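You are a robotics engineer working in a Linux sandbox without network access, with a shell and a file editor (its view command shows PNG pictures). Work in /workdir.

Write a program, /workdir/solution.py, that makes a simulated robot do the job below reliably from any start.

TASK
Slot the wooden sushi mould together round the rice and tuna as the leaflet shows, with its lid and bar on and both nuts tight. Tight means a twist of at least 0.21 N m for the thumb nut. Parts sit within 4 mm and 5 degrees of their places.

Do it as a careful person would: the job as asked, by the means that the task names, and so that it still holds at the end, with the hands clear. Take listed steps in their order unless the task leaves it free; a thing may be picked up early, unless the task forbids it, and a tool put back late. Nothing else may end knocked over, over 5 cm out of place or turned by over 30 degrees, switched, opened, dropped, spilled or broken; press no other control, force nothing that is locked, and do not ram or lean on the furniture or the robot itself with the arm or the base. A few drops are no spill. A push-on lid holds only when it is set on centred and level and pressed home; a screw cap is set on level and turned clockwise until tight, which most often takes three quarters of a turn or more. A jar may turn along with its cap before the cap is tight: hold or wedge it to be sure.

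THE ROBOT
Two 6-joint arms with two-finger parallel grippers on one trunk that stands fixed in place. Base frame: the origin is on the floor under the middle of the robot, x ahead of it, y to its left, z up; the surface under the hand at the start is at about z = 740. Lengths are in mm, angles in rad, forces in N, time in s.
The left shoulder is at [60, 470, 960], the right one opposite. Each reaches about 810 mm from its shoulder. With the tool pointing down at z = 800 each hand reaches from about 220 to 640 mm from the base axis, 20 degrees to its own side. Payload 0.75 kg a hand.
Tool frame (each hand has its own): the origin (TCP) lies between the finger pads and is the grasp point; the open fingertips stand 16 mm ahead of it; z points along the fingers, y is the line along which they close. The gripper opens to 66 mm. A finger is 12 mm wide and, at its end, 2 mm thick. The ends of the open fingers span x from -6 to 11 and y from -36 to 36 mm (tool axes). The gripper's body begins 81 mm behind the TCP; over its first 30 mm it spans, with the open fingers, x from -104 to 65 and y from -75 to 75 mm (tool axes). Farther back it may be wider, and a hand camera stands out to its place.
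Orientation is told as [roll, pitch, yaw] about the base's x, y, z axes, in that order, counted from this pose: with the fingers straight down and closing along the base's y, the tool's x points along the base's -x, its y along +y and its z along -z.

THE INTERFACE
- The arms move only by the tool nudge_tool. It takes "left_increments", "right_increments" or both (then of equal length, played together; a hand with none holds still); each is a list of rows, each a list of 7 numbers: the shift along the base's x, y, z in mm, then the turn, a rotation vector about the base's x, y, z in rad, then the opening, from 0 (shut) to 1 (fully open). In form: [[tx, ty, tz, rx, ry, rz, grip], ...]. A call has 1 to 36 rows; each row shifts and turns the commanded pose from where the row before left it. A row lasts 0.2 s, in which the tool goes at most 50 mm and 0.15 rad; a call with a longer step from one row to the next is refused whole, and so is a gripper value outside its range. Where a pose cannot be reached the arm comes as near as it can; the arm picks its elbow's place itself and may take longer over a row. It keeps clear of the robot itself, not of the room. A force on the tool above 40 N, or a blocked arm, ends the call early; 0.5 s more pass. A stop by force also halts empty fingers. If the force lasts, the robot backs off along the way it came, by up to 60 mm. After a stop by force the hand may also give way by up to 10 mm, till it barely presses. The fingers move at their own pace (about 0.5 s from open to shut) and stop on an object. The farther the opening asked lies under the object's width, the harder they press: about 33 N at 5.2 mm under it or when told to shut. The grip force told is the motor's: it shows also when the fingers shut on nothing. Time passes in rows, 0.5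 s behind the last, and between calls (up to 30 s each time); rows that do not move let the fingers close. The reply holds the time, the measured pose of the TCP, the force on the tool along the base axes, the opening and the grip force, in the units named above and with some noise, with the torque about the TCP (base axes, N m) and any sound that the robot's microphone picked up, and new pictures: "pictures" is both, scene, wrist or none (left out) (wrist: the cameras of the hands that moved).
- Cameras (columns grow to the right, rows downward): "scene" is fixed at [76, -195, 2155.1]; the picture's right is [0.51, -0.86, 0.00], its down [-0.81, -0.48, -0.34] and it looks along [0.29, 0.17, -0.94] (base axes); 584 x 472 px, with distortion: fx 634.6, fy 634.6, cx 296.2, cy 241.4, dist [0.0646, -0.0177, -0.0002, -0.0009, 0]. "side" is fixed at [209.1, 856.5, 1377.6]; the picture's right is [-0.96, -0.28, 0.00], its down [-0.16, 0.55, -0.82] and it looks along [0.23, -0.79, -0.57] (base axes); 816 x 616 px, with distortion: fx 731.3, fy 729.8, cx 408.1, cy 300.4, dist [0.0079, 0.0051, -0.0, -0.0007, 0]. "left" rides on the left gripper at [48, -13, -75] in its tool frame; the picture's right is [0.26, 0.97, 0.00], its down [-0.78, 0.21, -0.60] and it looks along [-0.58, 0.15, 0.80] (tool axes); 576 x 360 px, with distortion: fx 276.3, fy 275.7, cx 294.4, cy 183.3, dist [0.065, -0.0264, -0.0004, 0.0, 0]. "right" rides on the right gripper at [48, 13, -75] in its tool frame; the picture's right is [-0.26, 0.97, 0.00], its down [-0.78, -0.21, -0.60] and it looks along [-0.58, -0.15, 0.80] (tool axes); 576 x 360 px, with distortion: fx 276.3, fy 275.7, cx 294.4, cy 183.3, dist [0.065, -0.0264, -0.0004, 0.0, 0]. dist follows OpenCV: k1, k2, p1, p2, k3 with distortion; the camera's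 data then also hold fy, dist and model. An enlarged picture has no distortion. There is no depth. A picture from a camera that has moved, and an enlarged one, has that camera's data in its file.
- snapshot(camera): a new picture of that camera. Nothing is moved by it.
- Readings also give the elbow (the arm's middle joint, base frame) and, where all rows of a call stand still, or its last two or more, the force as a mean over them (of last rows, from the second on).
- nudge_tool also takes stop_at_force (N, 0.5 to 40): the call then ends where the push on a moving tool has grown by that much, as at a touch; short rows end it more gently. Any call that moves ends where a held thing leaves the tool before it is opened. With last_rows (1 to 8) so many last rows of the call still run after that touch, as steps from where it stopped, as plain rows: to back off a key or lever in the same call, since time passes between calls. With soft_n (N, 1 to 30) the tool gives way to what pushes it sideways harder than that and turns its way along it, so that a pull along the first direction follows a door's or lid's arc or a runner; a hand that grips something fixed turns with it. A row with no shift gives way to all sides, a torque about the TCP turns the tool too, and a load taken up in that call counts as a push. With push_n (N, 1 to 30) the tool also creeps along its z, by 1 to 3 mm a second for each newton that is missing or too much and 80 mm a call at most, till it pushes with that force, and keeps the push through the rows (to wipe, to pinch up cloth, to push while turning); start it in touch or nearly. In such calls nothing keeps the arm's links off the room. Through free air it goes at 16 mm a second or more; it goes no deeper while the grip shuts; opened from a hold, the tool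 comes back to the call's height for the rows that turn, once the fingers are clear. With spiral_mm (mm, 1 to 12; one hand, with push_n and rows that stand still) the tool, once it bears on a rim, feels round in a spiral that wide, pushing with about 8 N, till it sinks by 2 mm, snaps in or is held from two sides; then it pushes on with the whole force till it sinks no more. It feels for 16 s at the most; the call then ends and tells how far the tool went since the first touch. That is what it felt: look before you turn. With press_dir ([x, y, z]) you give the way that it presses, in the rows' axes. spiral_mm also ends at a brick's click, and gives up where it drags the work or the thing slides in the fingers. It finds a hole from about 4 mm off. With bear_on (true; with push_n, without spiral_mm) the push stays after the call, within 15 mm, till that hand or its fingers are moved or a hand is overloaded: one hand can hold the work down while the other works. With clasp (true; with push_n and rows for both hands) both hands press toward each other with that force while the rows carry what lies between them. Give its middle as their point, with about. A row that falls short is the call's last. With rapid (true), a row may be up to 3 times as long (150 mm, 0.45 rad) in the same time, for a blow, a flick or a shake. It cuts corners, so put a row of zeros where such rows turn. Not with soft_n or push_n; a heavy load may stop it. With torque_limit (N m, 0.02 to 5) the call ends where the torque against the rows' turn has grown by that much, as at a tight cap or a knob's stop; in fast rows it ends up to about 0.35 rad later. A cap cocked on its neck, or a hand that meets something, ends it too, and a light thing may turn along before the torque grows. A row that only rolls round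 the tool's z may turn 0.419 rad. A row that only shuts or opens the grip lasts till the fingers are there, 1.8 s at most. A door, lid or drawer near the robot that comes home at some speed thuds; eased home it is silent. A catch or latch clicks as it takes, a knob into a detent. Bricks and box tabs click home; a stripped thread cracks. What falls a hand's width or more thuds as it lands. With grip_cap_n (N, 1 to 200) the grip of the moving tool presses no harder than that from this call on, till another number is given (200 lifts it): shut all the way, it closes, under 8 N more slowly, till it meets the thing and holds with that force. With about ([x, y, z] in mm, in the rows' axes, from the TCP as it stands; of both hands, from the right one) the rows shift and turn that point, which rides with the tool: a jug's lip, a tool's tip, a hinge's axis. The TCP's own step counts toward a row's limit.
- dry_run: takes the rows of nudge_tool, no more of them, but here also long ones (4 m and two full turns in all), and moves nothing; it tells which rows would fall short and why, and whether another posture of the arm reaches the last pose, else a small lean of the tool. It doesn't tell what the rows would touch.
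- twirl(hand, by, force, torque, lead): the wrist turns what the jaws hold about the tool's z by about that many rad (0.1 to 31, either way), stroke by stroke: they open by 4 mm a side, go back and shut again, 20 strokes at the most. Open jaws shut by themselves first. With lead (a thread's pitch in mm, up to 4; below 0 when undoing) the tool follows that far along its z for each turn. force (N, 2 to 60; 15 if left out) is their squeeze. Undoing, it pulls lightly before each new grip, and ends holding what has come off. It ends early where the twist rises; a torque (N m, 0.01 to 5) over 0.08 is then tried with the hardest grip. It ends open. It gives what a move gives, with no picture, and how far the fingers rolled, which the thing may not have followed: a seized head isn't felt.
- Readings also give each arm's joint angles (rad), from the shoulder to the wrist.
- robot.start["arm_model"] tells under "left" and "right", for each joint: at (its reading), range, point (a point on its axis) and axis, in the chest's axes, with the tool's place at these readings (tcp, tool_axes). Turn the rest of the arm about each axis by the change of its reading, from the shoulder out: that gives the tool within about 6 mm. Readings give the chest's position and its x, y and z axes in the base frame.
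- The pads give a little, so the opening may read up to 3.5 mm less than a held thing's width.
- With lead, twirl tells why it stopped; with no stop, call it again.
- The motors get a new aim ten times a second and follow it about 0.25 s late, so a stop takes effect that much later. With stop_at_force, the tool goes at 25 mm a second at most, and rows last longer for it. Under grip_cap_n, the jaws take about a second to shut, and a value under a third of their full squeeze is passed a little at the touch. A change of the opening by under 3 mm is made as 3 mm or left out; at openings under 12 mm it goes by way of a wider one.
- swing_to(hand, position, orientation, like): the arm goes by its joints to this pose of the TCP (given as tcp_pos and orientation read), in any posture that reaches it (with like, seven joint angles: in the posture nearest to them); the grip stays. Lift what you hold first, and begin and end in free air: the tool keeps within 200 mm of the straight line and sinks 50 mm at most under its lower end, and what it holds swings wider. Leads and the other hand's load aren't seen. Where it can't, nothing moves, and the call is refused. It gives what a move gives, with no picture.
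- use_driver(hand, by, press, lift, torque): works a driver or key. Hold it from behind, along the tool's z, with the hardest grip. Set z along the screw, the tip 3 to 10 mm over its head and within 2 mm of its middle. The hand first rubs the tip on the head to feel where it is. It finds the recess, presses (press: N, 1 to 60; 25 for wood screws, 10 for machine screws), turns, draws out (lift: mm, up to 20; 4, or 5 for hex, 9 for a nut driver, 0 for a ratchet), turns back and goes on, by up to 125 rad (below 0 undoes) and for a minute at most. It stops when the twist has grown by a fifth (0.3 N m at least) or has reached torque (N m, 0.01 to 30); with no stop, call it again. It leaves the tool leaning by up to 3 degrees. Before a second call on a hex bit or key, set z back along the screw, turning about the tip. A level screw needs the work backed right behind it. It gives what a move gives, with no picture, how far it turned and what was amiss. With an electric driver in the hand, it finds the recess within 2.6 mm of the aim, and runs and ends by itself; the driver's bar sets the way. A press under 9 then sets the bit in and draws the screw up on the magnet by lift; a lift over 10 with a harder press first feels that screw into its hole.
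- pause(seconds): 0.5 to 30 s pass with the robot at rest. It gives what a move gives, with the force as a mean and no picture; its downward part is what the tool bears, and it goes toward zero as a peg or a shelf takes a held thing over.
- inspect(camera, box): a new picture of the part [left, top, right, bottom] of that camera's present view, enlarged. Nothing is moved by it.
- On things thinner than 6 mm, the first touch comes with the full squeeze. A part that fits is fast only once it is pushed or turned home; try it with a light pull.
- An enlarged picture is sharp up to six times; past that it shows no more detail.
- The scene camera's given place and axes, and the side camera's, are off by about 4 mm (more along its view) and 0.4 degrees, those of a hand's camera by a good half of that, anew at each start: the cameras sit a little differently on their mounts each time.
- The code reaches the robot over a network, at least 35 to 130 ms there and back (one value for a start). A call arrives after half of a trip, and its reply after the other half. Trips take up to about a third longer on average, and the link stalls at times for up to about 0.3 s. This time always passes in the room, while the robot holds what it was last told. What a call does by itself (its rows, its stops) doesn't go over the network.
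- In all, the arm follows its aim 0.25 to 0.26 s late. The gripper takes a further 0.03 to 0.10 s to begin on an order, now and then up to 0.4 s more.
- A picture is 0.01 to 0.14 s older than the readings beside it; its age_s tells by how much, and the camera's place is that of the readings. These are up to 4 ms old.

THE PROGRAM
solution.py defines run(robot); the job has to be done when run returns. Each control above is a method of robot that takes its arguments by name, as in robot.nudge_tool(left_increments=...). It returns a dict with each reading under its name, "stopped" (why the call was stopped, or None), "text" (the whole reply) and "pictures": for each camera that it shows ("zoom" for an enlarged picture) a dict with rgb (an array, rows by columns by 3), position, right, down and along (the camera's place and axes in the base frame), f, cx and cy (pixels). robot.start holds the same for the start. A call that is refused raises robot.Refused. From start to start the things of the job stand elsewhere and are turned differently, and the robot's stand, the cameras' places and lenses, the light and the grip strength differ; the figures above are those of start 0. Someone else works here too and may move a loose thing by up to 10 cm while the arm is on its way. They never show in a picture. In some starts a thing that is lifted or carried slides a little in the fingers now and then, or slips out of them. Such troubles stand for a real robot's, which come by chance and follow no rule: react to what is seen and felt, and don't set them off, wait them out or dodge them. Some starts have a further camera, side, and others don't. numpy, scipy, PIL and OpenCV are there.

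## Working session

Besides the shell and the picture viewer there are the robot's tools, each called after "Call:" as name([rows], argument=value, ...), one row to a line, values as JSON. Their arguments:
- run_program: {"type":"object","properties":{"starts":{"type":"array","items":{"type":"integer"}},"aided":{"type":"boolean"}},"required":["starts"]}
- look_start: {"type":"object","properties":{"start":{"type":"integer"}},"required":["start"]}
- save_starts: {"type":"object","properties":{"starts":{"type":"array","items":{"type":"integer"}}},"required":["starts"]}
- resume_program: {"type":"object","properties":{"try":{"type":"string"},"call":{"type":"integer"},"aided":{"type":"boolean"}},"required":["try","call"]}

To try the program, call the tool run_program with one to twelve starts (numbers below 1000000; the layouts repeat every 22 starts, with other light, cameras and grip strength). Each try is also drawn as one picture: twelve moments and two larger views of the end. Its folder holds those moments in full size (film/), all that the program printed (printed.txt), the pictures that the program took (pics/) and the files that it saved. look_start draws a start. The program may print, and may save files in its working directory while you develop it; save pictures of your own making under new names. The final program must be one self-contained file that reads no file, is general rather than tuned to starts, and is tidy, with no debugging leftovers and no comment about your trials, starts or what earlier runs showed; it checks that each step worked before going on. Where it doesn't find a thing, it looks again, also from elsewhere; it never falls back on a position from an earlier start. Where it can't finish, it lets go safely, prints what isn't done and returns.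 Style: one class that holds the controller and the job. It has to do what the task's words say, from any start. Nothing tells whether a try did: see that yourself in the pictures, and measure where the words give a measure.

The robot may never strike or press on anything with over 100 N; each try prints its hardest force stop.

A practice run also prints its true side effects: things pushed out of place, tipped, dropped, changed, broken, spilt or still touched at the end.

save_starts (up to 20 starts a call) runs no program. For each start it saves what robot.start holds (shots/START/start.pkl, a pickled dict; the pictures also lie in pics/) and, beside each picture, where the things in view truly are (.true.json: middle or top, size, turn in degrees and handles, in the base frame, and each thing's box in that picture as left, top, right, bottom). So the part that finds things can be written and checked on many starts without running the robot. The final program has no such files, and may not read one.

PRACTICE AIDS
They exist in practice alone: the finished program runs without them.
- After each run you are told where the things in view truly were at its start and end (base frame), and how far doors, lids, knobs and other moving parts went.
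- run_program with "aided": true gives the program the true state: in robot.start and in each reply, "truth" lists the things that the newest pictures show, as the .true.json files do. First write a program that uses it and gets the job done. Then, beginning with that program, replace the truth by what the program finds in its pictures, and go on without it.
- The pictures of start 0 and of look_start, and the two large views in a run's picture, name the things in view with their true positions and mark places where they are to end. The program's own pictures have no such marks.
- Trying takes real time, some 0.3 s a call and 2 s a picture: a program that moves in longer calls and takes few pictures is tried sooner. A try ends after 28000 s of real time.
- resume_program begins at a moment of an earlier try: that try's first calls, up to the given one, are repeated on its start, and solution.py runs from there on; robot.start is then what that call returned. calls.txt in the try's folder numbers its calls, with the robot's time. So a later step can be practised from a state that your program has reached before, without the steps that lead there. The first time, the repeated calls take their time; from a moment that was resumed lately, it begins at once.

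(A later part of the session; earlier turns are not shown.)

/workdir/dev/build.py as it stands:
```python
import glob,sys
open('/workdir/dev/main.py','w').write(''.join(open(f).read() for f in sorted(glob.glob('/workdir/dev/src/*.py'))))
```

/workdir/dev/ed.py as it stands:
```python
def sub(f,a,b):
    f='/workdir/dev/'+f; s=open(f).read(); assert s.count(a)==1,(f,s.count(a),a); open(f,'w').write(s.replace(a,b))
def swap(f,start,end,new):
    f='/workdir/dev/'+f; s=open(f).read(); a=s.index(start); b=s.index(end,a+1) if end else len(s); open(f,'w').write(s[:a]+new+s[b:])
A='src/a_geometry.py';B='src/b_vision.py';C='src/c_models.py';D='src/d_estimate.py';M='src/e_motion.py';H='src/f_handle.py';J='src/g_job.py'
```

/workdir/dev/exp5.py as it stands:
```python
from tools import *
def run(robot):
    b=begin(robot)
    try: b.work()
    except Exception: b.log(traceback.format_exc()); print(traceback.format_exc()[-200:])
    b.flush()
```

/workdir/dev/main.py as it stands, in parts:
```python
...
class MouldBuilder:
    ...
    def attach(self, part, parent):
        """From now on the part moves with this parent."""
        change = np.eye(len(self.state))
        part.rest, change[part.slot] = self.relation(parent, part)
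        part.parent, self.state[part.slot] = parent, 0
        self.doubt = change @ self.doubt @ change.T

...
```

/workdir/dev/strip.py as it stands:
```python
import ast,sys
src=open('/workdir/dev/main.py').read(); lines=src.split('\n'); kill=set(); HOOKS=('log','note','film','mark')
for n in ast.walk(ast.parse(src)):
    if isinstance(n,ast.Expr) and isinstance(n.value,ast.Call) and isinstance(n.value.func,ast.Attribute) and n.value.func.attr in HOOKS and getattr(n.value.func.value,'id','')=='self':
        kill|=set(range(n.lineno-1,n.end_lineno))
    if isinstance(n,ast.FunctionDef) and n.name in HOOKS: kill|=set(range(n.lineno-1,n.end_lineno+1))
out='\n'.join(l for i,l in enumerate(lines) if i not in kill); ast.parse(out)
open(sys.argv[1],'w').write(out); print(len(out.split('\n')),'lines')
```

```bash
cd /workdir; sed -n 1,290p dev/src/f_handle.py
```

```text
    # -------------------------------------------------------------- choosing a grasp

    def strain(self, arm, hand, grace=0):
        """A cost for how far the arm must stretch or fold to have its hand at this pose."""
        away = norm(apply(hand, WRIST) - arm.shoulder)
        return np.inf if away > STRETCH + grace else (max(away - 520, 300 - away, 0) / 30) ** 2

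    def feasible(self, arm, hand, gap, obstacles, margin=1.5, blunt=4.5):
        """Whether the joints allow this pose with some play, and the arm touches nothing there."""
        angles, (least, most) = self.aim(arm, hand), arm.chain.limits.T
        return ((np.minimum(angles - least, most - angles) > (0.2, 0.05, 0.3, 0.3, 0.2, 0.25)).all() and angles[4] > 0.3
                and self.room(arm, angles, fingers(gap, blunt), obstacles) > margin)

    def turns(self, seat):
        """The seat in each of the turns in which a part can go into it."""
        return [Record(**{**vars(seat), 'on': self.base, 'goal': seat.goal @ pose(turn=Z * spin), 'step': seat})
                for spin in spins(seat.kind)]

    def fittings(self, arm, hold, seat):
        """The turns of the seat that the arm reaches with a part that is held so, each with a cost."""
        if abs(hold[0, 3]) > 50 or seat.kind == 'nut' and hold[2, 2] > -0.997:
            return []
        base = self.where(self.base)
        costs = [(self.strain(arm, lifted(base @ turned.goal @ hold, seat.hover + 10)), turned) for turned in self.turns(seat)]
        return [(cost, turned) for cost, turned in costs if cost < np.inf]

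    def drop(self, seat, hold):
        """From how high a part that is held so must be let go, for the fingertips to stay above the seat's floor."""
        return max(seat.floor - apply(seat.goal @ hold, fingers(12).probes)[:, 2].min(), 0)

    def fits_in(self, arm, part, seat, hold, width, margin=1.5):
        """Whether the seat is free, and the hand has room there to let go of the part, which it holds across this width."""
        goal = self.where(seat.on) @ lifted(seat.goal, self.drop(seat, hold))
        return (all(separation(part.model, each.model, inverse(goal) @ self.where(each)) > 0 for each in self.loose() if each is not part)
                and self.feasible(arm, goal @ hold, width + RELEASE, self.obstacles(part), margin))

    def takes(self, arm, frame, grasp, others, spare=0):
        """Whether the arm has room for this grasp on a part that has this pose, among these other things."""
        return self.strain(arm, frame @ grasp.askew) < np.inf and all(
            self.feasible(arm, frame @ grasp.askew, gap, others, blunt=2.0) for gap in (grasp.gap + spare, grasp.width))

    def plan(self, part, seat):
        """The arm and grasp that take the part to its seat, or failing that, nearer to it; None if none does.

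        After grasps that have failed, the choice is partly by chance.
        """
        frame, others, options = self.where(part), self.obstacles(part), []
        for arm, quarters in itertools.product(self.arms, {0, lie(frame)}):
            for grasp in grasps(part.name, quarters):
                cost = grasp.cost + self.strain(arm, frame @ grasp.askew) + part.failures * self.random.random()
                if cost < np.inf and (frame @ grasp.askew)[2, 2] < 0.1:
                    goals = [(4 * DETOUR, 'aside'), *[(2 * DETOUR, 'over')] * grasp.aside] if quarters else [
                        (DETOUR, 'aside'), *self.fittings(arm, grasp.square, seat)]
                    options += [(cost + more, arm, grasp, goal) for more, goal in goals]
        takes = functools.lru_cache(maxsize=None)(lambda arm, grasp: self.takes(arm, frame, grasp, others))
        for cost, arm, grasp, goal in sorted(options, key=lambda option: option[0]):
            if takes(arm, grasp) and (
                    self.meeting(arm, part, grasp.square, grasp.width, seat) if goal == 'over' else
                    self.free_spot(arm, part, grasp.square, grasp, seat) if goal == 'aside' else
                    self.fits_in(arm, part, goal, grasp.square, grasp.width)):
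                self.log('PLAN', part.name, arm.name, 'cost', round(cost, 1), goal if isinstance(goal, str) else 'direct', grasp.square[:3, 3], 'pitch', round(grasp.pitch, 2), 'roll', grasp.roll, 'lie', grasp.quarters, 'gap', grasp.gap)
                return arm, grasp, goal == 'over'
        return None

    def meeting(self, giver, part, hold, width, seat):
        """An upright grasp for the other hand, and the part's pose in the air for it to take over; or None."""
        taker, obstacles = self.other(giver), self.obstacles(part)
        giving = [(fingers(width + OPENING), hold), (fingers(width), hold), (HAND_BODY, hold)]
        options = [(grasp.cost + DETOUR * (not self.fittings(taker, grasp.square, seat)), grasp)
                   for grasp in grasps(part.name) if not grasp.roll and abs(grasp.pitch) < 0.8]
        clear = (grasp for _, grasp in sorted(options, key=lambda option: option[0]) if all(
            separation(model, other, inverse(grasp.square) @ frame) > (25 if HAND_BODY in (model, other) else 4.5)
            for model in (fingers(grasp.gap), fingers(grasp.width), HAND_BODY) for other, frame in giving))
        for grasp in itertools.islice(clear, 4):
            ways = np.array([hold[:3, 2] - grasp.square[:3, 2], hold[:3, 2] + grasp.square[:3, 2] + 0.01 * X])
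            turn = Rotation.align_vectors([-Y * giver.side, -Z], unit(ways))[0].as_matrix()
            for scatter in np.linspace(0, 1, 25):
                step = scatter * self.random.standard_normal(6) * (40, 40, 20, 0.4, 0.4, 0.4)
                frame = pose((360, 0, 960) + step[:3], step[3:]) @ pose(turn=turn) @ pose(-grasp.square[:3, 3])
                if all(self.strain(arm, hand) < 1 and self.feasible(arm, hand, 50, obstacles, 20) for arm, hand in (
                        (giver, frame @ hold), (taker, frame @ grasp.square), (taker, frame @ grasp.square @ pose(-90 * Z)))):
                    return grasp, frame
        return None

    def pushes(self, part):
        """Ways to push a part through its middle past all else, the best first, as (direction, length, its pose then)."""
        frame, model = self.where(part), part.model
        flat, middle = level(model, Z, heading(frame[:, 0]), lie(frame))[:3, :3], apply(frame, model.middle)
        # A part that leans on the board's edge is best pushed up on to it.
        downhill = frame[:3, :3] @ flat[2] * (1, 1, 0)
        leans = norm(downhill) > 0.1
        others, found = self.obstacles(part, *[self.board] * int(leans)), []
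        ways = [pose(turn=Z * turn)[:3, 0] for turn in np.arange(72) * np.pi / 36]
        ways = [way for way in ways if part.name == 'nut' or abs(way @ flat)[np.argmax(abs(way @ flat) / model.size)] > 0.88]
        for way, length in itertools.product(ways, (35, 55, 75)):
            rooms = [min(separation(model, other, inverse(pose(way * gone + 3 * Z) @ frame) @ place) for other, place in others)
                     for gone in np.linspace(length, 8, 4)]
            if min(rooms) > -1:
                cost = length + 150 * leans * way @ unit(downhill) + norm(middle + way * length - (430, 0, TABLE)) / 2
                found.append((cost + 20 * self.random.random(), way, length))
        found.sort(key=lambda push: push[0])
        if not found:
            return []
        ends = settle(model, np.array([middle + way * length for _, way, length in found]), np.array([flat] * len(found)),
                      self.relief(part), self.random)
        return [(way, length, end) for (_, way, length), end in zip(found, ends)]

    def pushing(self, part, way, length):
        """An arm, and the poses in which its shut fingers push a part so, skimming over what is there; or None."""
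        frame, others, ground = self.where(part), self.obstacles(part), widened(self.relief(part), 8)
        middle = apply(frame, part.model.middle)
        places = middle + np.outer(np.arange(-abs(part.model.size * (way @ frame[:3, :3])).sum() / 2 - 40, length, 2.5), way)
        places[:, 2] = np.maximum(over(ground, places[None])[0] + 3, (middle[2] + 5) * (part.name == 'lid' and not lie(frame)))
        for pitch, spin in itertools.product((0, 0.3, -0.3, 0.45, -0.45, 0.6, -0.6), spins('nut')[::4]):
            hands = [pinch(place, heading(way) + spin, pitch) @ pose(-FINGERTIP) for place in places]
            gaps = np.array([separation(fingers(0), part.model, inverse(hand) @ frame) for hand in hands])
            if gaps.min() < -1.5 and gaps[0] > 5:
                hands = hands[np.argmax(gaps < 5) - 1:][:round(length / 2.5) + 4]
                hands = [lifted(hand, max(hands[3][2, 3] - 9 - hand[2, 3], 0)) for hand in hands]
                for arm in self.arms:
                    if all(self.strain(arm, hand) < 5 and self.feasible(arm, hand, 0, others, blunt=2.0) for hand in hands[::3]):
                        return arm, hands
        return None

    def shove(self, part):
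        """Pushes a part that no hand can take to where one can, or failing that, elsewhere."""
        others, pushes = self.obstacles(part), self.pushes(part)
        plain = [grasp for grasp in grasps(part.name, lie(self.where(part))) if not grasp.roll and grasp.cost < 6]
        plain = [plain[index] for index in self.random.permutation(len(plain))[:16]]
        good = (push for push in pushes if any(
            self.strain(arm, push[2] @ grasp.askew) < 5 and self.takes(arm, push[2], grasp, others, 6)
            for grasp in plain for arm in self.arms))
        for way, length, end in itertools.chain(good, pushes):
            if found := self.pushing(part, way, length):
                break
        else:
            raise Setback(f'no hand can take the {part.name}')
        (arm, hands), back = found, inverse(self.where(part))
        self.log('SHOVE', part.name, arm.name, hands[0][:3, 3], hands[0][:3, 2], way * length)
        self.watch(self.other(arm))
        self.close_in(arm, part, back @ hands[0], 0)
        self.follow(arm, [self.aim(arm, self.where(part) @ back @ hand, arm.target) for hand in hands], 0.005)
        self.go(arm, pose(8 * Z - 8 * way) @ self.where(arm), pace=4)
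        self.place(part, *self.lying(part, end))
        self.withdraw(arm)

    # -------------------------------------------------------------- taking and setting down

    def find_again(self, arm, part):
        """Makes sure through the hand's camera that a part is about where it is taken to be."""
        if self.sight(arm.camera, part, NUDGED) is False:
            part.doubtful = True
            raise Setback(f'the {part.name} is not where it was')

    def close_in(self, arm, part, hold, gap, back=Z):
        """Brings the open fingers round a part, looking on the way; hold is the hand's pose in the part's frame."""
        def hand(away=0):
            return pose(back * away) @ self.where(part) @ hold

        self.set_grip(arm, FULL_GAP)
        self.travel(arm, hand(90))
        self.find_again(arm, part)
        if self.strain(arm, hand(), 6) == np.inf or not self.feasible(arm, hand(), gap, self.obstacles(), -1):
            raise Setback(f'the {part.name} has to be taken another way')
        self.set_grip(arm, gap)
        self.go(arm, hand(50), pace=12)
        self.glide(arm, hand(25), 25 * back)
        self.find_again(arm, part)
        for attempt in range(6):
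            self.glide(arm, hand(), 25 * back, learn=0.006)
            self.find_again(arm, part)
            miss = np.abs((self.where(arm) - hand())[:3, 3])
            self.log('  close_in', (self.where(arm) - hand())[:3, 3])
            if (miss < np.array([1.5, 1.5, 0.8]) * (1 + attempt / 4)).all():
                return
            if attempt and miss[2] > 5:
                break
        raise Setback(f'the fingers do not get round the {part.name}')

    def slide_doubt(self, arm):
        across = carried(self.relation(arm, arm.held)[0])
        return across @ SLID @ across.T

    def holding(self, arm):
        return arm.gap > arm.grasp.width - 6

    def check_hold(self, arm, around=None):
        """Makes sure that the part is still in the fingers, and looks whether it has slid there; False if unseen.

        Given points to look at, the other hand's camera looks too.
        """
        part = arm.held
        if not self.holding(arm):
            raise Setback(f'the {part.name} is not in the fingers')
        seen = [self.sight(arm.camera, part, self.slide_doubt(arm))]
        if around is not None:
            seen.append(self.sight(self.other(arm).camera, part, self.slide_doubt(arm), around))
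            if not any(seen):
                self.find_in_hand(arm)
        self.log('  hold', seen, arm.gap, offset(np.eye(4), pose(turn=DOWN) @ self.relation(part, arm)[0]) * np.repeat((1, 57.3), 3))
        return any(seen)

    def find_in_hand(self, arm):
        """Looks whether the held part has slid or swung far in the fingers."""
        part, frame, tips = arm.held, self.relation(arm, arm.held)[0], pose(FINGERTIP)
        sights = self.sights([self.other(arm).camera], self.corners([part], 60)) + self.sights([arm.camera], None)
        frames = [tips @ pose(turn=Y * swing) @ inverse(tips) @ frame @ pose(X * shift)
                  for swing in np.linspace(-1.1, 1.1, 11) for shift in (-30, -15, 0, 15, 30)]
        best = max((self.trial(part, (arm, each, carried(each) @ SLID @ carried(each).T), sights) for each in frames),
                   key=lambda find: find.merit)
        self.log('  IN HAND', best.merit, offset(frame, best.guess[1]) * np.repeat((1, 57.3), 3))
        if best.merit > FAIR:
            self.place(part, *best.guess)
            raise Setback(f'the {part.name} has swung in the fingers')

    def grip(self, arm, part, grasp, back=Z):
        """Shuts the fingers on a part, coming from this side."""
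        self.close_in(arm, part, grasp.askew, grasp.gap, back)
        self.set_grip(arm, 0, HOLDS[part.name].squeeze)
        if not -6 < arm.gap - grasp.width < 4:
            raise Setback(f'the fingers have missed the {part.name}')
        arm.held, arm.grasp, part.seat = part, grasp, None
        part.model = part.model if grasp.quarters else SQUEEZED.get(part.name, part.model)
        self.attach(part, arm)
        # The fingers bring the part into their middle and square it.
        line = part.rest[:3, :3] @ grasp.square[:3, 1]
        square = Rotation.align_vectors([Y], [line])[0].as_matrix()
        part.rest = pose(FINGERTIP, square) @ pose(-FINGERTIP) @ part.rest
        part.rest[1, 3] -= apply(part.rest, grasp.square[:3, 3])[1]
        across = carried(part.rest)
        self.loosen(part, across @ spread(0.6, (0.8, 0.8, 0.5)) @ across.T * (1 + 30 * abs(grasp.roll)) ** 2)

    def pick(self, arm, part, grasp):
        self.grip(arm, part, grasp)
        self.go(arm, lifted(self.where(arm), 35), pace=5)
        self.check_hold(arm)
        self.look(arm.camera)

    def hand_over(self, giver, seat):
        """Has the other hand take a part that had fallen over by its top, and returns that hand."""
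        part, taker, hold = giver.held, self.other(giver), self.relation(giver.held, giver)[0]
        grasp, frame = self.meeting(giver, part, hold, giver.grasp.width, seat) or (None, None)
        if not grasp:
            raise Setback(f'the other hand cannot take the {part.name}')
        self.log('HANDOVER', grasp.square[:3, 3], round(grasp.pitch, 2), (frame @ hold)[:3, 2:].T, (frame @ grasp.square)[:3, 2:].T)
        self.park(taker)
        self.travel(giver, frame @ hold)
        self.loosen(part, self.slide_doubt(giver) / 50)
        self.check_hold(giver)
        try:
            self.grip(taker, part, grasp, -(frame @ grasp.square)[:3, 2])
        finally:
            self.film(part)
            free, width = (giver, giver.grasp.width) if taker.held else (taker, grasp.width)
            free.held = None
            self.set_grip(free, width + OPENING)
            self.go(free, self.where(free) @ pose(-70 * Z), pace=5)
        self.check_hold(taker)
        self.park(giver)
        self.watch(giver)
        return taker

    def inspect_work(self, arm, part):
        """Looks at a part that was just let go through both hands' cameras; True if one of them finds it."""
        found = self.sight(self.other(arm).camera, part, SETTLED, self.corners([part], 35))
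        return self.sight(arm.camera, part, SETTLED * (not found)) or found

    def carrying(self, arm, seat, rise=0.0):
        """The hand's pose at which the part that it holds is this high over the seat."""
        return self.where(seat.on) @ lifted(seat.goal, rise) @ self.relation(arm.held, arm)[0]

    def astray(self, part, seat, rise=0.0):
        """How far each corner of the part is from its place, along the axes of what it is to sit on."""
        return apply(self.relation(seat.on, part)[0], part.model.box) - apply(lifted(seat.goal, rise), part.model.box)

    def align(self, arm, seat):
        """Holds the part right over its seat."""
        part, lead = arm.held, self.where(seat.on)[:3, :3] @ seat.lead
        for attempt in range(12):
            if not self.glide(arm, self.carrying(arm, seat, seat.hover), lead, learn=0.008 if attempt else 0.02):
                raise Setback(f'the {part.name} has met something over its place')
            limit = seat.fit * (1 + attempt / 8)
            first = np.abs(self.astray(part, seat, seat.hover)).max(0)
            if attempt % 4 == 0 or first[:2].max() < limit:
                self.check_hold(arm, self.corners([part], 35))
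                miss = np.abs(self.astray(part, seat, seat.hover)).max(0)
                self.log('  align', attempt, first, miss)
                if miss[:2].max() < limit and miss[2] < 3:
                    return
```

```bash
cd /workdir; sed -n 291,560p dev/src/f_handle.py
```

```text
    def lower(self, arm, seat, bottom):
        """Lowers the part from its hover in short steps, and wiggles it where it is held up."""
        def lag():
            miss = self.astray(arm.held, seat, rise)
            self.log('  lower', round(rise), miss.mean(0), np.abs(miss).max(0), self.reply[arm.name + '_contact_force'])
            return miss[:, 2].mean()

        for rise in np.linspace(seat.hover, bottom, int((seat.hover - bottom) / 5) + 2)[1:]:
            self.go(arm, self.carrying(arm, seat, rise), pace=2.0, learn=0)
            if lag() < 2.2 or not seat.entry:
                self.learn(arm, 0.005 * (rise > seat.entry))
                self.jolt((0 < rise < seat.entry) / 30)
                continue
            self.jolt()
            if rise + lag() < seat.entry - 10 or not any(
                    self.wiggle(arm, self.carrying(arm, seat, rise - radius), radius) and lag() < 2.2
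                    for radius in (1.5, 2.5, 3.5)):
                break

    def check_base(self, arm):
        """Makes sure where the base is, first of all through the camera of the hand that watches this one."""
        if not any(self.sight(camera, self.base, NUDGED, self.corners([self.base], 20))
                   for camera in (self.other(arm).camera, self.scene, arm.camera)):
            raise Setback('the base is not where it was')

    def let_go(self, arm, parent):
        """Opens the fingers and lifts the hand off."""
        part, arm.held = arm.held, None
        part.model = MODELS[part.name]
        self.attach(part, parent)
        self.set_grip(arm, arm.grasp.width + (OPENING if arm.grasp.width > 20 else RELEASE))
        self.withdraw(arm)
        self.loosen(part, spread(1, 1))

    def set_down(self, arm, seat):
        """Sets the part into its seat and lets go of it."""
        part = arm.held
        self.travel(arm, pose(self.where(seat.on)[:3, :3] @ seat.lead) @ self.carrying(arm, seat, seat.hover + 5))
        self.loosen(part, self.slide_doubt(arm) / 50)
        if seat.step:
            self.check_base(arm)
        self.check_hold(arm, self.corners([part], 60))
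        part.seat = seat if seat.step else None
        for _ in range(3):
            self.align(arm, seat)
            self.lower(arm, seat, self.drop(seat, self.relation(part, arm)[0]))
            if seat.entry:
                self.check_base(arm)
            self.loosen(part, self.slide_doubt(arm) / 50)
            seen, miss = self.check_hold(arm, self.corners([part], 35)), self.astray(part, seat)
            bottom = self.drop(seat, self.relation(part, arm)[0])
            self.log('  down', miss.mean(0), np.abs(miss).max(0), 'bottom', bottom)
            self.film(part)
            deep = miss[:, 2].mean() < bottom + 2.5 or miss[:, 2].max() < seat.entry - 4
            if not seat.step or seen and deep and norm(miss.mean(0)[:2]) < seat.slack + 2:
                break
            self.go(arm, self.carrying(arm, seat, seat.hover + 5), pace=4, learn=0)
        else:
            raise Setback(f'the {part.name} does not go in')
        for _ in range(3):
            # Fingertips below the floor would push the food aside as they open.
            excess = seat.floor - apply(self.relation(seat.on, arm)[0], fingers(12).probes)[:, 2].min()
            self.log('  excess', excess)
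            if excess > 0.5:
                self.go(arm, lifted(self.where(arm), excess), pace=0.7, learn=0)
        self.let_go(arm, seat.on)
        fall = max(miss[:, 2].mean() - 3, 0)
        self.loosen(part, spread((0, 0, fall / 2), (0, fall / 8, 0)))
        self.jolt(0.2 * bool(seat.entry))
        found = self.inspect_work(arm, part)
        self.log('  RELEASED', part.name, found, offset(seat.goal, self.relation(seat.on, part)[0]) * np.repeat((1, 57.3), 3))
        if not found:
            raise Setback(f'the {part.name} is not where it was let go')

    def pressing(self, part, along):
        """An arm, and its pose with the shut fingertips on the part's top, at most so far along it."""
        options, obstacles = [], self.obstacles(part)
        for arm, share, spin, pitch in itertools.product(self.arms, (1, 0.5, 0), spins('bar'), np.linspace(-0.6, 0.6, 9)):
            tips = pinch((share * along, 0, HOLDS[part.name].top + 5 * abs(pitch)), spin, pitch)
            hand = self.where(part) @ tips @ pose(-FINGERTIP)
            far = norm(offset(self.where(arm), hand) * np.repeat((1, 60), 3))
            options.append((self.strain(arm, hand) + 4 * pitch ** 2 + 8 * (1 - share) + far / 40, arm, hand))
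        for cost, arm, hand in sorted(options, key=lambda option: option[0]):
            if cost < np.inf and self.feasible(arm, hand, 0, obstacles, 4):
                return arm, hand
        raise Setback(f'no hand can press the {part.name} home')

    def press_home(self, part):
        """Presses a part that stands proud in its seat down with the shut fingers, unless it leans out of it."""
        for depth in (5, 9, 13, 17):
            miss = offset(part.seat.goal, self.relation(self.base, part)[0])
            home = miss[2] < 1.5 and self.astray(part, part.seat)[:, 2].max() < 2.6
            if home or abs(miss[3]) > 0.14 and part.name != 'bar':
                return
            arm, hand = self.pressing(part, HOLDS[part.name].reach * np.clip(-miss[4] / 0.012, -1, 1))
            self.watch(self.other(arm))
            self.set_grip(arm, 0)
            self.travel(arm, lifted(hand, 30))
            self.glide(arm, lifted(hand, 3), 20 * Z)
            pressed = pose(self.where(part)[:3, 0] * np.clip(-3 * miss[0], -4, 4) - Z * (depth + miss[2])) @ hand
            self.go(arm, pressed, pace=2.0, learn=0)
            self.log('  press', depth, (self.where(arm) - hand)[:3, 3], self.reply[arm.name + '_contact_force'])
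            self.wiggle(arm, pressed, 2.0)
            self.log('  press', (self.where(arm) - hand)[:3, 3], self.reply[arm.name + '_contact_force'])
            self.go(arm, lifted(hand, 8), pace=4)
            self.withdraw(arm)
            self.loosen(part, spread((1, 0.4, 1 + abs(miss[2])), 1))
            self.jolt()
            self.check_base(arm)
            found = self.inspect_work(arm, part)
            self.log('  PRESSED', part.name, found, offset(part.seat.goal, self.relation(self.base, part)[0]) * np.repeat((1, 57.3), 3))
            if not found:
                raise Setback(f'the {part.name} is not where it was pressed')

    def spots(self, part, quarters):
        """Level places for a part, as (what it stands on, pose there): for a nut the fitted bar, else board and table."""
        turns = [level(part.model, (0, 0, 0), turn, quarters) for turn in spins('nut')]
        for bar in self.parts:
            if (bar.name, part.name, quarters) == ('bar', 'nut', 0) and bar.done:
                return [(bar, pose((x, 0, bar.model.high[2])) @ turn) for x in range(-60, 61, 20) for turn in turns]
        found, edge = [], self.board.model.high
        for x, y, turn in itertools.product(range(-500, 501, 25), range(-250, 126, 25), turns):
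            corners = np.abs(apply(turn, part.model.box) + (x, y, 0))[:, :2]
            if (corners < edge[:2] - 8).all() or (corners > edge[:2] + 20).all(0).any():
                found.append((self.board, pose((x, y, edge[2] * (corners < edge[:2]).all())) @ turn))
        return found

    def free_spot(self, arm, part, hold, grasp, seat):
        """A seat for putting down a part that is held so, from where a hand can take it on well to this one; or None."""
        above, options = lifted(self.where(self.base) @ seat.goal, seat.hover) @ pose(turn=DOWN), []
        next_arm = min(self.arms, key=lambda each: norm(apply(above, WRIST) - each.shoulder) - 70 * (each is arm))
        spots, now = self.spots(part, grasp.quarters), self.where(part) @ hold
        on, under = spots[0][0], self.where(spots[0][0])
        for _, goal in spots:
            hand, again = under @ goal @ hold, pose((under @ goal)[:3, 3], DOWN)
            options.append((self.strain(arm, hand) + 2 * self.strain(next_arm, again, 150)
                            + norm(hand[:3, 3] - now[:3, 3]) / 100 + (1 - hand[:3, 1] @ now[:3, 1]), goal))
        others = [(model, frame) for model, frame in self.obstacles(part, self.board, on) if model is not DESK]
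        for cost, goal in sorted(options, key=lambda option: option[0]):
            back, room = inverse(under @ goal), 22 if on is self.board else 10
            spot = Record(on=on, goal=goal, step=None, entry=0, hover=8, lead=25 * Z, fit=room / 4, floor=0)
            if (cost < np.inf and all(separation(part.model, model, back @ frame) > room for model, frame in others)
                    and self.fits_in(arm, part, spot, hold, grasp.width)):
                self.log('  spot', (under @ goal)[:3, 3], cost)
                return spot
        return None

    def put_aside(self, arm, seat):
        """Puts the held part down where a hand can take it on well to this seat."""
        spot = self.free_spot(arm, arm.held, self.relation(arm.held, arm)[0], arm.grasp, seat)
        if not spot:
            raise Setback(f'there is no room to put the {arm.held.name} down')
        self.set_down(arm, spot)

    def deliver(self, arm, seat):
        """Sets the held part into the seat, turned the way that suits the hand's hold, or aside if no way does."""
        hold = self.relation(arm.held, arm)[0]
        for _, turned in sorted(self.fittings(arm, hold, seat), key=lambda option: option[0]):
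            if self.fits_in(arm, arm.held, turned, hold, arm.grasp.width, -2):
                return self.set_down(arm, turned)
        return self.put_aside(arm, seat)

    # -------------------------------------------------------------- bringing the base within reach

    def base_is_ready(self):
        """Whether the base lies flat on the table, before the board and along it."""
        flat = self.relation(self.board, self.base)[0]
        beyond = apply(flat, self.base.model.box)[:, 1].max() - self.board.model.low[1]
        self.log('ready?', beyond, flat[:3, 3], np.degrees(rotvec(flat)))
        return -35 < beyond < -1 and abs(flat[1, 0]) < 0.15

    def route(self):
        """Poses in which the base slides off the board, to lie before it and along it, past the other parts."""
        board, flat = self.where(self.board), self.relation(self.board, self.base)[0]
        deck = strung(np.array([DECK.high[0], -400, 0]), np.array([DECK.high[0], 400, 0]))[::4]
        points = [apply(self.where(part), part.model.probes[::3]) for part in self.parts
                  if part not in (self.base, self.board)]
        points = apply(inverse(board), np.concatenate([deck, *points])) @ (1, 1j, 0)
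        start, share = np.r_[flat[:2, 3], 150 * heading(flat[:, 0])], np.linspace(0, 1, 17)[:, None]
        middle, front = apply(inverse(board), (270, -30, 0))[0], self.board.model.low[1] - self.base.model.high[1] - 12
        bends, routes = np.c_[3 * share * (1 - share) ** 2, 3 * share ** 2 * (1 - share)], []
        for turn in [each for each in (-np.pi, 0, np.pi) if abs(150 * each - start[2]) < 300]:
            genes, scatter = np.zeros(7), np.full(7, 40.0)
            for _ in range(6):
                tries = genes + scatter * self.random.standard_normal((120, 7))
                ends = np.array([middle, front, 150 * turn]) + tries[:, None, 6:] * X
                paths = start + share * (ends - start) + bends @ tries[:, :6].reshape(-1, 2, 3)
                local = (points - paths @ [[1], [1j], [0]]) * np.exp(-1j * paths[..., 2:] / 150)
                gaps = np.maximum(abs(local.real) - self.base.model.high[0], abs(local.imag) - self.base.model.high[1])
                costs = (((15 - gaps.min(2)).clip(0) ** 2).sum(1) / 30 + norm(np.diff(paths, axis=1)).sum(1) / 40
                         + (tries[:, 6] / 25) ** 2 + np.diff(paths[..., 1]).clip(0).sum(1) / 10)
                best = np.argsort(costs)[:15]
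                genes, scatter = tries[best].mean(0), tries[best].std(0) + 3
                routes.append((costs[best[0]], paths[best[0]], gaps[best[0]].min(1)))
        cost, path, gaps = min(routes, key=lambda route: route[0])
        self.log('route', cost, gaps.round(), path[0], path[-1])
        tilt = rotvec(pose(turn=-Z * start[2] / 150) @ flat)
        return [board @ pose((x, y, flat[2, 3] * left), Z * turn / 150) @ pose(turn=tilt * left)
                for (x, y, turn), left in zip(path, 1 - share[:, 0])]

    def post_holds(self, frames, facing):
        """Each hand's pose on a post, in the base's frame, that is good at all these poses of the base; or None."""
        found, obstacles = {}, [self.obstacles(self.base) + [(self.base.model, frame)] for frame in frames]
        for arm in self.arms:
            holds = [(4 * pitch ** 2, pinch((POST * arm.side * facing, 0, 66), spin, pitch))
                     for spin in spins('nut') for pitch in np.linspace(-0.8, 0.8, 9)]
            holds = [(cost + max(self.strain(arm, frame @ hold) for frame in frames), hold) for cost, hold in holds]
            for cost, hold in sorted(holds, key=lambda option: option[0]):
                if cost == np.inf:
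                    return None
                angles = np.array([self.aim(arm, frame @ hold) for frame in frames])
                if np.ptp(angles[:, 5]) < 3 and all(self.feasible(arm, frame @ hold, 45, near, 8)
                                                    for frame, near in zip(frames, obstacles)):
                    found[arm] = hold
                    self.log('post', arm.name, cost, np.arccos(-hold[2, 2]))
                    obstacles = [near + self.arm_solids(arm, each) for near, each in zip(obstacles, angles)]
                    break
            else:
                return None
        return found

    def slide_base(self):
        """Slides the base by its two posts toward where both hands reach all of it, as far as one grasp serves."""
        route = self.route()
        facing = np.sign(route[-1][1, 0])
        for count in (17, 11, 7, 4):
            holds = self.post_holds([route[0], route[count // 2], route[count - 1]], facing)
            if holds:
                break
        else:
            raise Setback('the hands cannot take the posts of the base')
        route = route[:count]
        self.log('stage', count)
        for arm in self.arms:
            self.close_in(arm, self.base, holds[arm], 45)
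        for arm in self.arms:
            self.set_grip(arm, 0)
        self.log('posts', [arm.gap for arm in self.arms])
        if min(arm.gap for arm in self.arms) < 12:
            raise Setback('a hand has missed its post')
        holds = {arm: self.relation(self.base, arm)[0] for arm in self.arms}
        posts = np.array([holds[arm][:3, 3] for arm in self.arms])
        lead, last = np.zeros(3), {arm: arm.angles for arm in self.arms}
        for frame in [*route[1:], *[route[-1]] * 3]:
            drawn = pose(frame[:3, 3] + lead * (1, 1, 0), Z * lead[2]) @ pose(turn=frame[:3, :3])
            paths = {arm: np.linspace(last[arm], self.aim(arm, self.reachable(arm, drawn @ holds[arm]), last[arm]), 5)[1:]
                     for arm in self.arms}
            whole = self.send({arm: self.commands(arm, path) for arm, path in paths.items()})
            last = {arm: path[-1] for arm, path in paths.items()}
            wanted, hands = apply(frame, posts), np.array([self.where(arm)[:3, 3] for arm in self.arms])
            miss = np.r_[(wanted - hands).mean(0)[:2], wrap(heading(wanted[0] - wanted[1]) - heading(hands[0] - hands[1]))]
            lead = (lead + 0.6 * miss).clip((-40, -40, -0.25), (40, 40, 0.25))
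            self.log('  slide', miss * (1, 1, 57.3), (wanted - hands)[:, 2], lead * (1, 1, 57.3), [self.reply[arm.name + '_contact_force'] for arm in self.arms], [arm.gap for arm in self.arms])
            if not whole or min(arm.gap for arm in self.arms) < 12:
                break
        self.send({arm: self.commands(arm, [arm.angles] * 3) for arm in self.arms})
        frame = pose(-np.r_[miss[:2], 0]) @ frame @ pose(turn=Z * (np.pi * (frame[1, 0] < 0) - miss[2]))
        self.place(self.base, self.board, inverse(self.where(self.board)) @ frame, spread(5, 2))
        for arm in self.arms:
            self.set_grip(arm, 45)
        for arm in self.arms:
            self.go(arm, lifted(self.where(arm), 95), pace=10)
            self.set_grip(arm, FULL_GAP)
        for arm in self.arms:
            self.watch(arm)
        for camera in (self.scene, self.left.camera, self.right.camera):
            self.look(camera, self.corners([self.base]))
```

```bash
cd /workdir; cat dev/src/g_job.py
```

```text
    # -------------------------------------------------------------- the nuts

    def round_nut(self, arm, nut, roll, rise=0.0):
        """The hand's pose round a nut on its stud, with the wrist rolled so far clockwise from its middle."""
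        hand = self.where(self.base) @ pinch(nut.seat.step.goal[:3, 3] + Z * (FINGERTIP[2] + 0.5 + rise), 0, 0)
        return hand @ pose(turn=Z * (roll - self.clockwise(arm)[5] * self.aim(arm, hand)[5]))

    def clockwise(self, arm):
        """The change of the joints that rolls the hand clockwise by one rad."""
        return np.eye(6)[5] * np.sign(forward(arm.chain, arm.angles)[1][5, 5])

    def roll(self, arm, by, **options):
        path = arm.target + np.outer(np.linspace(0, by, int(abs(by) / 0.135) + 2)[1:], self.clockwise(arm))
        return self.follow(arm, list(path), 0, **options)

    def grip_nut(self, arm, nut, roll, squeeze):
        """Centres the fingers on the nut, so that they do not push the mould, and shuts them."""
        for attempt in range(6):
            hand = self.round_nut(arm, nut, roll)
            miss = np.abs((self.where(arm) - hand)[:3, 3])
            self.log('  centre', miss)
            if (miss < np.array([0.7, 0.7, 1.5]) * (1 + attempt / 4)).all():
                break
            self.glide(arm, hand, 15 * Z, learn=0.008)
        self.set_grip(arm, 0, squeeze)
        if not 26 < arm.gap < 32:
            raise Setback('the fingers do not hold the nut')

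    def twist(self, arm):
        return abs(np.dot(self.reply[arm.name + '_moment'], arm.reading[:3, 2]))

    def bears_twist(self, arm):
        """Twists the gripped nut on in small steps; True as soon as it stands a tight nut's twist."""
        for _ in range(14):
            self.follow(arm, [arm.target + 0.014 * self.clockwise(arm)] * 3, 0)
            twists = [self.twist(arm)]
            while np.mean(twists) > TIGHT and len(twists) < 3:
                self.take(self.robot.pause(seconds=0.5))
                twists.append(self.twist(arm))
            self.log('    twist', np.round(twists, 2).tolist(), round(arm.angles[5], 3))
            if np.mean(twists) > TIGHT:
                return True
        return False

    def screw_tight(self, nut):
        """Turns a nut down in strokes until it resists, and then tries its twist with the hardest grip."""
        arm = min(self.arms, key=lambda each: self.strain(each, self.round_nut(each, nut, 0), 100))
        gap, resists = HOLDS['nut'].width + OPENING, 0
        self.watch(self.other(arm))
        self.set_grip(arm, gap)
        self.travel(arm, self.round_nut(arm, nut, -STROKE, 35))
        self.look(arm.camera)
        for stroke in range(16):
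            if resists:
                self.grip_nut(arm, nut, 0.2 * resists - STROKE, 200)
                if self.bears_twist(arm):
                    break
                resists -= 1
                self.set_grip(arm, gap)
                self.roll(arm, -0.4)
                continue
            self.grip_nut(arm, nut, -STROKE, 22)
            resists = 0 if self.roll(arm, 2 * STROKE, torque_limit=0.15) else 3
            self.log('STROKE', stroke, resists, round(arm.angles[5], 2), arm.gap, self.twist(arm), self.reply[arm.name + '_contact_force'])
            self.set_grip(arm, gap)
            if resists:
                self.go(arm, lifted(self.where(arm), 40))
                self.travel(arm, self.round_nut(arm, nut, 0.2 * resists - STROKE, 35))
                self.jolt()
                self.check_base(arm)
                self.look(arm.camera)
            else:
                self.roll(arm, -2 * STROKE)
        else:
            # Upside down, a nut drops over the thread and spins on the bar.
            self.place(nut, self.base, level(nut.model, nut.seat.step.goal[:3, 3] - THREAD * Z, 0, 2), spread(0.5, 0.5))
            nut.seat = None
            raise Setback('the nut does not get tight')
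        self.set_grip(arm, gap)
        self.withdraw(arm)
        nut.seat.goal = lifted(nut.seat.step.goal, -THREAD)
        self.place(nut, self.base, lifted(nut.seat.goal, THREAD / 3), spread((0.3, 0.3, THREAD / 2), 0.3))
        self.jolt()
        self.check_base(arm)
        found = self.inspect_work(arm, nut)
        self.log('TIGHT', found, self.relation(self.base, nut)[0][:3, 3])

    # -------------------------------------------------------------- taking stock

    def tour(self, arm, stops):
        """Takes the hand's camera round the table, to so many places."""
        places = [(450, 0, 2.2), (520, 300, 2.9), (380, 280, 1.0), (300, 0, 1.6), (600, 120, 2.6), (620, 450, 3.1),
                  (450, 480, 3.1), (280, 400, 2.4), (270, 180, 1.2)]
        for x, y, azimuth in places[stops]:
            self.park(self.other(arm))
            self.stand_by(arm, self.view_pose(arm, np.array([x, y * arm.side, TABLE + 20]), arm.side * azimuth, 1.0, 360))
            yield arm.camera

    def calibrate(self):
        """Finds the parts through the scene camera, and learns each arm's errors from how they look through its own."""
        self.park_both()
        view = self.overview(self.scene)
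        for part in list(self.lost):
            self.search(part, self.clues(view, part), view, closely=False)
            if self.board in self.lost:
                raise Setback('the board is not to be seen')
            view.frame, view.free = self.where(self.scene), self.free_pixels(view, self.scene)
        self.overview(self.scene)
        for arm in self.arms:
            self.find_fingertips(arm, self.photograph(arm.camera))
            for camera in self.tour(arm, slice(3)):
                self.look(camera)
            self.log(arm.name, self.state[arm.bias] * 57.3, 'doubt', np.sqrt(np.diag(self.doubt)[arm.bias]) * 57.3)
        self.clips = [(CLIPS[part.name], self.relation(self.board, part)[0]) for part in self.parts if part.name in CLIPS]
        self.calibrated = True

    def track_down(self, part):
        """Looks closely for a lost part where it was last and where its colour shows, if need be from all round."""
        last, tried = self.where(part), []
        place = np.r_[apply(last, part.model.middle)[:2], TABLE]
        clues = [Record(score=0.3, place=place, turn=heading(last[:, 0]), quarters=lie(last), scatter=25)] * bool(part.parent)
        self.park_both()
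        for camera in itertools.chain([self.scene], *(self.tour(arm, slice(None)) for arm in self.arms)):
            view = self.overview(camera)
            clues += [clue for clue in self.clues(view, part) if all(norm(clue.place - each.place) > 30 for each in tried)]
            self.search(part, clues, view, closely=True)
            clues, tried = [], tried + clues
            if part not in self.lost:
                break
        free = [turned for seat in SEATS if seat.kind == part.name and not self.occupant(seat) for turned in self.turns(seat)]
        for seat in free if part in self.parts else ():
            if (np.abs(self.astray(part, seat)).max(0) < (seat.slack + 2, seat.slack + 2, max(seat.entry - 4, 4))).all():
                self.log('ADOPTED', part.name)
                self.attach(part, self.base)
                part.seat = seat

    def recheck(self):
        """Makes sure that the loosely fitting parts of the last steps still sit right."""
        done = [part for part in map(self.occupant, SEATS) if part and part.done]
        for part in [part for part in done[-3:] if part.seat.slack < 4]:
            for arm in self.arms:
                self.watch(arm)
            seen = [self.sight(camera, part, SETTLED, self.corners([part], 40))
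                    for camera in (self.left.camera, self.right.camera, self.scene)]
            self.log('RECHECK', part.name, seen, np.abs(self.astray(part, part.seat)).max(0))
            part.doubtful = False in seen and True not in seen or not self.sits(part, 1.5)
        for part in done:
            if any(each.doubtful and each.name != part.name for each in done[:done.index(part)]):
                part.doubtful = True

    def find_all(self):
        """Sees to it that the place of every part is known."""
        def find_missing():
            for part in [part for part in self.parts if part.doubtful or part.seat and not part.done]:
                self.lose(part)
            for part in [part for part in self.lost if part not in sought]:
                sought.append(part)
                self.track_down(part)

        sought, fresh = [], not self.calibrated
        if fresh:
            self.calibrate()
        find_missing()
        if not fresh:
            self.park_both()
            for part in [self.base, *self.loose()]:
                if part not in sought:
                    part.doubtful = self.sight(self.scene, part, NUDGED, self.corners([part], 60)) is False
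            self.recheck()
            find_missing()

    def free_hands(self):
        """Puts down what a hand holds, notes what has slipped from it, and lifts the hands clear."""
        for arm in self.arms:
            part = arm.held
            if part and self.holding(arm):
                self.go(arm, lifted(self.where(arm), 30), pace=4)
                self.put_aside(arm, self.next_seat())
            elif part:
                arm.held, part.model = None, MODELS[part.name]
                self.lose(part)
        for arm in self.arms:
            if self.where(arm)[2, 3] < TABLE + 180:
                self.set_grip(arm, min(arm.gap + RELEASE, FULL_GAP))
                self.withdraw(arm)

    # -------------------------------------------------------------- the job

    def occupant(self, seat):
        return next((part for part in self.parts if part.seat and part.seat.step is seat), None)

    def next_seat(self):
        return next((seat for seat in SEATS if not (self.occupant(seat) and self.occupant(seat).done)), None)

    def loose(self):
        return [part for part in self.parts if not part.seat and part not in (self.board, self.base)]

    def over_base(self, part, margin=0):
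        points = apply(self.relation(self.base, part)[0], part.model.probes)
        return (np.abs(points[:, :2]) < self.base.model.high[:2] + margin).all(1).any()

    def sits(self, part, leeway):
        miss = np.abs(self.astray(part, part.seat)).max(0)
        self.log('  sits', part.name, miss)
        return miss[:2].max() < part.seat.slack + leeway and miss[2] < 3.5

    def install(self, seat):
        """Takes the nearest part that suits the seat into it, or to where it can be taken better.

        What lies loose on the mould comes first, and is put aside if it is not for this seat.
        """
        place = (self.where(self.base) @ seat.goal)[:3, 3]
        parts = sorted(filter(self.over_base, self.loose()), key=lambda each: -self.corners([each])[:, 2].mean())
        parts += sorted((part for part in self.loose() if part.name == seat.kind),
                        key=lambda each: norm(self.where(each)[:3, 3] - place) + 300 * each.failures)
        missing = [part.name for part in self.lost if part.parent and self.over_base(part, 30)] + [seat.kind] * (not parts)
        if missing:
            raise Setback(f'the {missing[0]} is not to be found')
        part, suits = parts[0], parts[0].name == seat.kind
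        seat = seat if suits else next(each for each in SEATS if each.kind == part.name)
        plan = self.plan(part, seat)
        part.failures, part.doubtful = part.failures + 1, True
        if not plan:
            self.shove(part)
            self.find_all()
            return
        arm, grasp, turning = plan
        self.watch(self.other(arm))
        self.pick(arm, part, grasp)
        part.failures, part.doubtful = 0, False
        arm = self.hand_over(arm, seat) if turning else arm
        if suits and not arm.grasp.quarters:
            self.deliver(arm, seat)
        else:
            self.put_aside(arm, seat)

    def finish(self, part, tries):
        """Makes a part that is in its seat fast; one that sits badly counts as loose again."""
        if part.name == 'nut':
            self.screw_tight(part)
        elif part.name == 'bar':
            self.press_home(part)
        elif 'wall' in part.name:
            for wall in [part, *(each for each in self.parts if 'wall' in each.name and each.done)]:
                self.press_home(wall)
        miss = np.abs(self.astray(part, part.seat)).max(0)
        part.done = self.sits(part, min(0.2 * tries, 1))
        self.log('FINISH', part.name, part.done, miss)
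        if not part.done and part.name != 'nut' and (miss[:2].max() > part.seat.slack + 2 or part.name in ('rice', 'tuna', 'lid')):
            part.seat = None

    def assemble(self):
        """Goes through the steps that are left."""
        if self.base in self.lost:
            raise Setback('the base is not to be found')
        for _ in range(4):
            if not any(part.seat for part in self.parts) and not self.base_is_ready():
                self.slide_base()
        self.mark('ready')
        while seat := self.next_seat():
            self.tries[seat] += 1
            if self.tries[seat] > 2 * PATIENCE:
                raise Setback(f'the {seat.kind} will not sit right')
            if self.occupant(seat):
                self.finish(self.occupant(seat), self.tries[seat] - 2)
                self.mark(f'seat{SEATS.index(seat)}')
            else:
                self.install(seat)

    def mark(self, *a):
        pass

    def work(self):
        """Does the job; after a setback it frees its hands, takes stock and goes on."""
        for arm in self.arms:
            self.anchor(arm)
        setbacks = collections.Counter()
        while max(setbacks.values(), default=0) < PATIENCE:
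            try:
                self.free_hands()
                self.find_all()
                self.assemble()
                break
            except (Setback, self.robot.Refused, ValueError) as setback:
                print(f'Setback: {setback}.')
                self.log('SETBACK', setback)
                self.mark('setback%d' % sum(setbacks.values()))
                setbacks[self.next_seat()] += 1
        for _ in range(3):
            with contextlib.suppress(Setback, self.robot.Refused):
                self.free_hands()
                self.park_both()
                break
        left = SEATS[SEATS.index(self.next_seat()):] if self.next_seat() else []
        print(f'Not done: {", ".join(seat.kind for seat in left)}.' if left else 'The mould is together and both nuts are tight.')


def run(robot):
    MouldBuilder(robot).work()
```

```bash
cd /workdir/dev; cat > /tmp/e.py <<'E'
import sys; sys.path.insert(0,'/workdir/dev')
from ed import *
sub(J,"""                self.attach(part, self.base)
                part.seat = seat

    def recheck""","""                self.attach(part, self.base)
                part.seat = seat
                break

    def recheck""")
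E
python /tmp/e.py; sed -i "s/HOOKS=('log','note','film','mark')/HOOKS=('log','note','film','mark','versus')/" strip.py; python build.py; python -m pyflakes main.py 2>&1 | head; cp -r src src_v032; cd ..; cat > solution.py <<'E'
import sys; sys.path.insert(0,'/workdir/dev')
from exp5 import run
E
grep -n "clues\|FOUND\|SETBACK\|find " runs/031*/log.txt 2>/dev/null | head -30; ls runs/031*
```

```text
python3.13: No module named pyflakes
calls.txt
film
film.png
pics
printed.txt
solution.py
```

Call:
run_program(starts=[32,2], aided=true)

```text
start 32: the program ran to its end; ended at 219 s after 124 calls; force stops 0; side effects: none; picture: runs/032_start32/film.png
truly, at the start (base frame, mm): mould base middle [359.0, 142.0, 815.0], turned -4.0 degrees; rice bar middle [478.0, 531.0, 759.0], turned -44.0 degrees; tuna slice middle [665.0, 392.0, 754.0], turned -55.0 degrees; tuna slice middle [347.0, 296.0, 753.0], turned -38.0 degrees; long wall middle [384.0, -164.0, 774.0], turned -91.0 degrees; long wall middle [439.0, -166.0, 774.0], turned -91.0 degrees; end wall middle [500.0, -122.0, 774.0], turned -91.0 degrees; end wall middle [555.0, -123.0, 774.0], turned -91.0 degrees; mould lid middle [585.0, 392.0, 765.0], turned -91.0 degrees; clamp bar middle [565.0, 112.0, 756.0], turned -91.0 degrees; thumb nut middle [605.0, -146.0, 757.0], turned 27.0 degrees; thumb nut middle [625.0, -199.0, 757.0], turned -157.0 degrees; black cutting board middle [505.0, 113.0, 748.0], turned -91.0 degrees
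truly, at the end (base frame, mm): mould base middle [329.0, 39.0, 813.0], turned 66.0 degrees; rice bar middle [478.0, 531.0, 759.0], turned -44.0 degrees; tuna slice middle [666.0, 392.0, 754.0], turned -55.0 degrees; tuna slice middle [346.0, 296.0, 753.0], turned -38.0 degrees; long wall middle [385.0, -165.0, 774.0], turned -91.0 degrees; long wall middle [440.0, -166.0, 774.0], turned -91.0 degrees; end wall middle [501.0, -122.0, 774.0], turned -91.0 degrees; end wall middle [556.0, -123.0, 774.0], turned -91.0 degrees; mould lid middle [585.0, 391.0, 765.0], turned -91.0 degrees; clamp bar middle [565.0, 112.0, 756.0], turned -91.0 degrees; thumb nut middle [605.0, -146.0, 757.0], turned 27.0 degrees; thumb nut middle [625.0, -200.0, 757.0], turned -157.0 degrees
Setback: the right arm was stopped on its way.
Setback: the right arm was stopped on its way.
Setback: the right arm was stopped on its way.
Setback: the right arm was stopped on its way.
Setback: the right arm was stopped on its way.
Setback: the right arm was stopped on its way.
Not done: rice, tuna, tuna, long wall, long wall, end wall, end wall, lid, bar, nut, nut.

start 2: the program ran to its end; ended at 2068 s after 1058 calls; force stops 0; side effects: none; picture: runs/032_start2/film.png
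truly, at the start (base frame, mm): mould base middle [348.0, -79.0, 815.0], turned 1.0 degrees; rice bar middle [276.0, 329.0, 752.0], turned -138.0 degrees; tuna slice middle [513.0, 435.0, 749.0], turned 0.0 degrees; tuna slice middle [499.0, 289.0, 754.0], turned -56.0 degrees; long wall middle [387.0, -269.0, 774.0], turned -90.0 degrees; long wall middle [442.0, -269.0, 774.0], turned -90.0 degrees; end wall middle [502.0, -224.0, 774.0], turned -90.0 degrees; end wall middle [557.0, -224.0, 774.0], turned -90.0 degrees; mould lid middle [646.0, 331.0, 765.0], turned -14.0 degrees; clamp bar middle [562.0, 11.0, 756.0], turned -90.0 degrees; thumb nut middle [334.0, -193.0, 754.0], turned -83.0 degrees; thumb nut middle [509.0, -377.0, 757.0], turned 58.0 degrees; black cutting board middle [502.0, 11.0, 748.0], turned -90.0 degrees
truly, at the end (base frame, mm): mould base middle [271.0, -21.0, 806.0], turned 91.0 degrees; rice bar middle [271.0, -21.0, 780.0], turned -90.0 degrees; tuna slice middle [272.0, -59.0, 797.0], turned -89.0 degrees; tuna slice middle [271.0, 18.0, 797.0], turned 91.0 degrees; long wall middle [240.0, -21.0, 785.0], turned 91.0 degrees; long wall middle [302.0, -20.0, 785.0], turned 91.0 degrees; end wall middle [272.0, -107.0, 785.0], turned -179.0 degrees; end wall middle [270.0, 65.0, 785.0], turned -180.0 degrees; mould lid middle [271.0, -21.0, 819.0], turned -90.0 degrees; clamp bar middle [271.0, -21.0, 843.0], turned -89.0 degrees; thumb nut middle [272.0, -147.0, 858.0], turned 39.0 degrees; thumb nut middle [270.0, 105.0, 858.0], turned 147.0 degrees
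Setback: the tuna is not where it was.
The mould is together and both nuts are tight.
```

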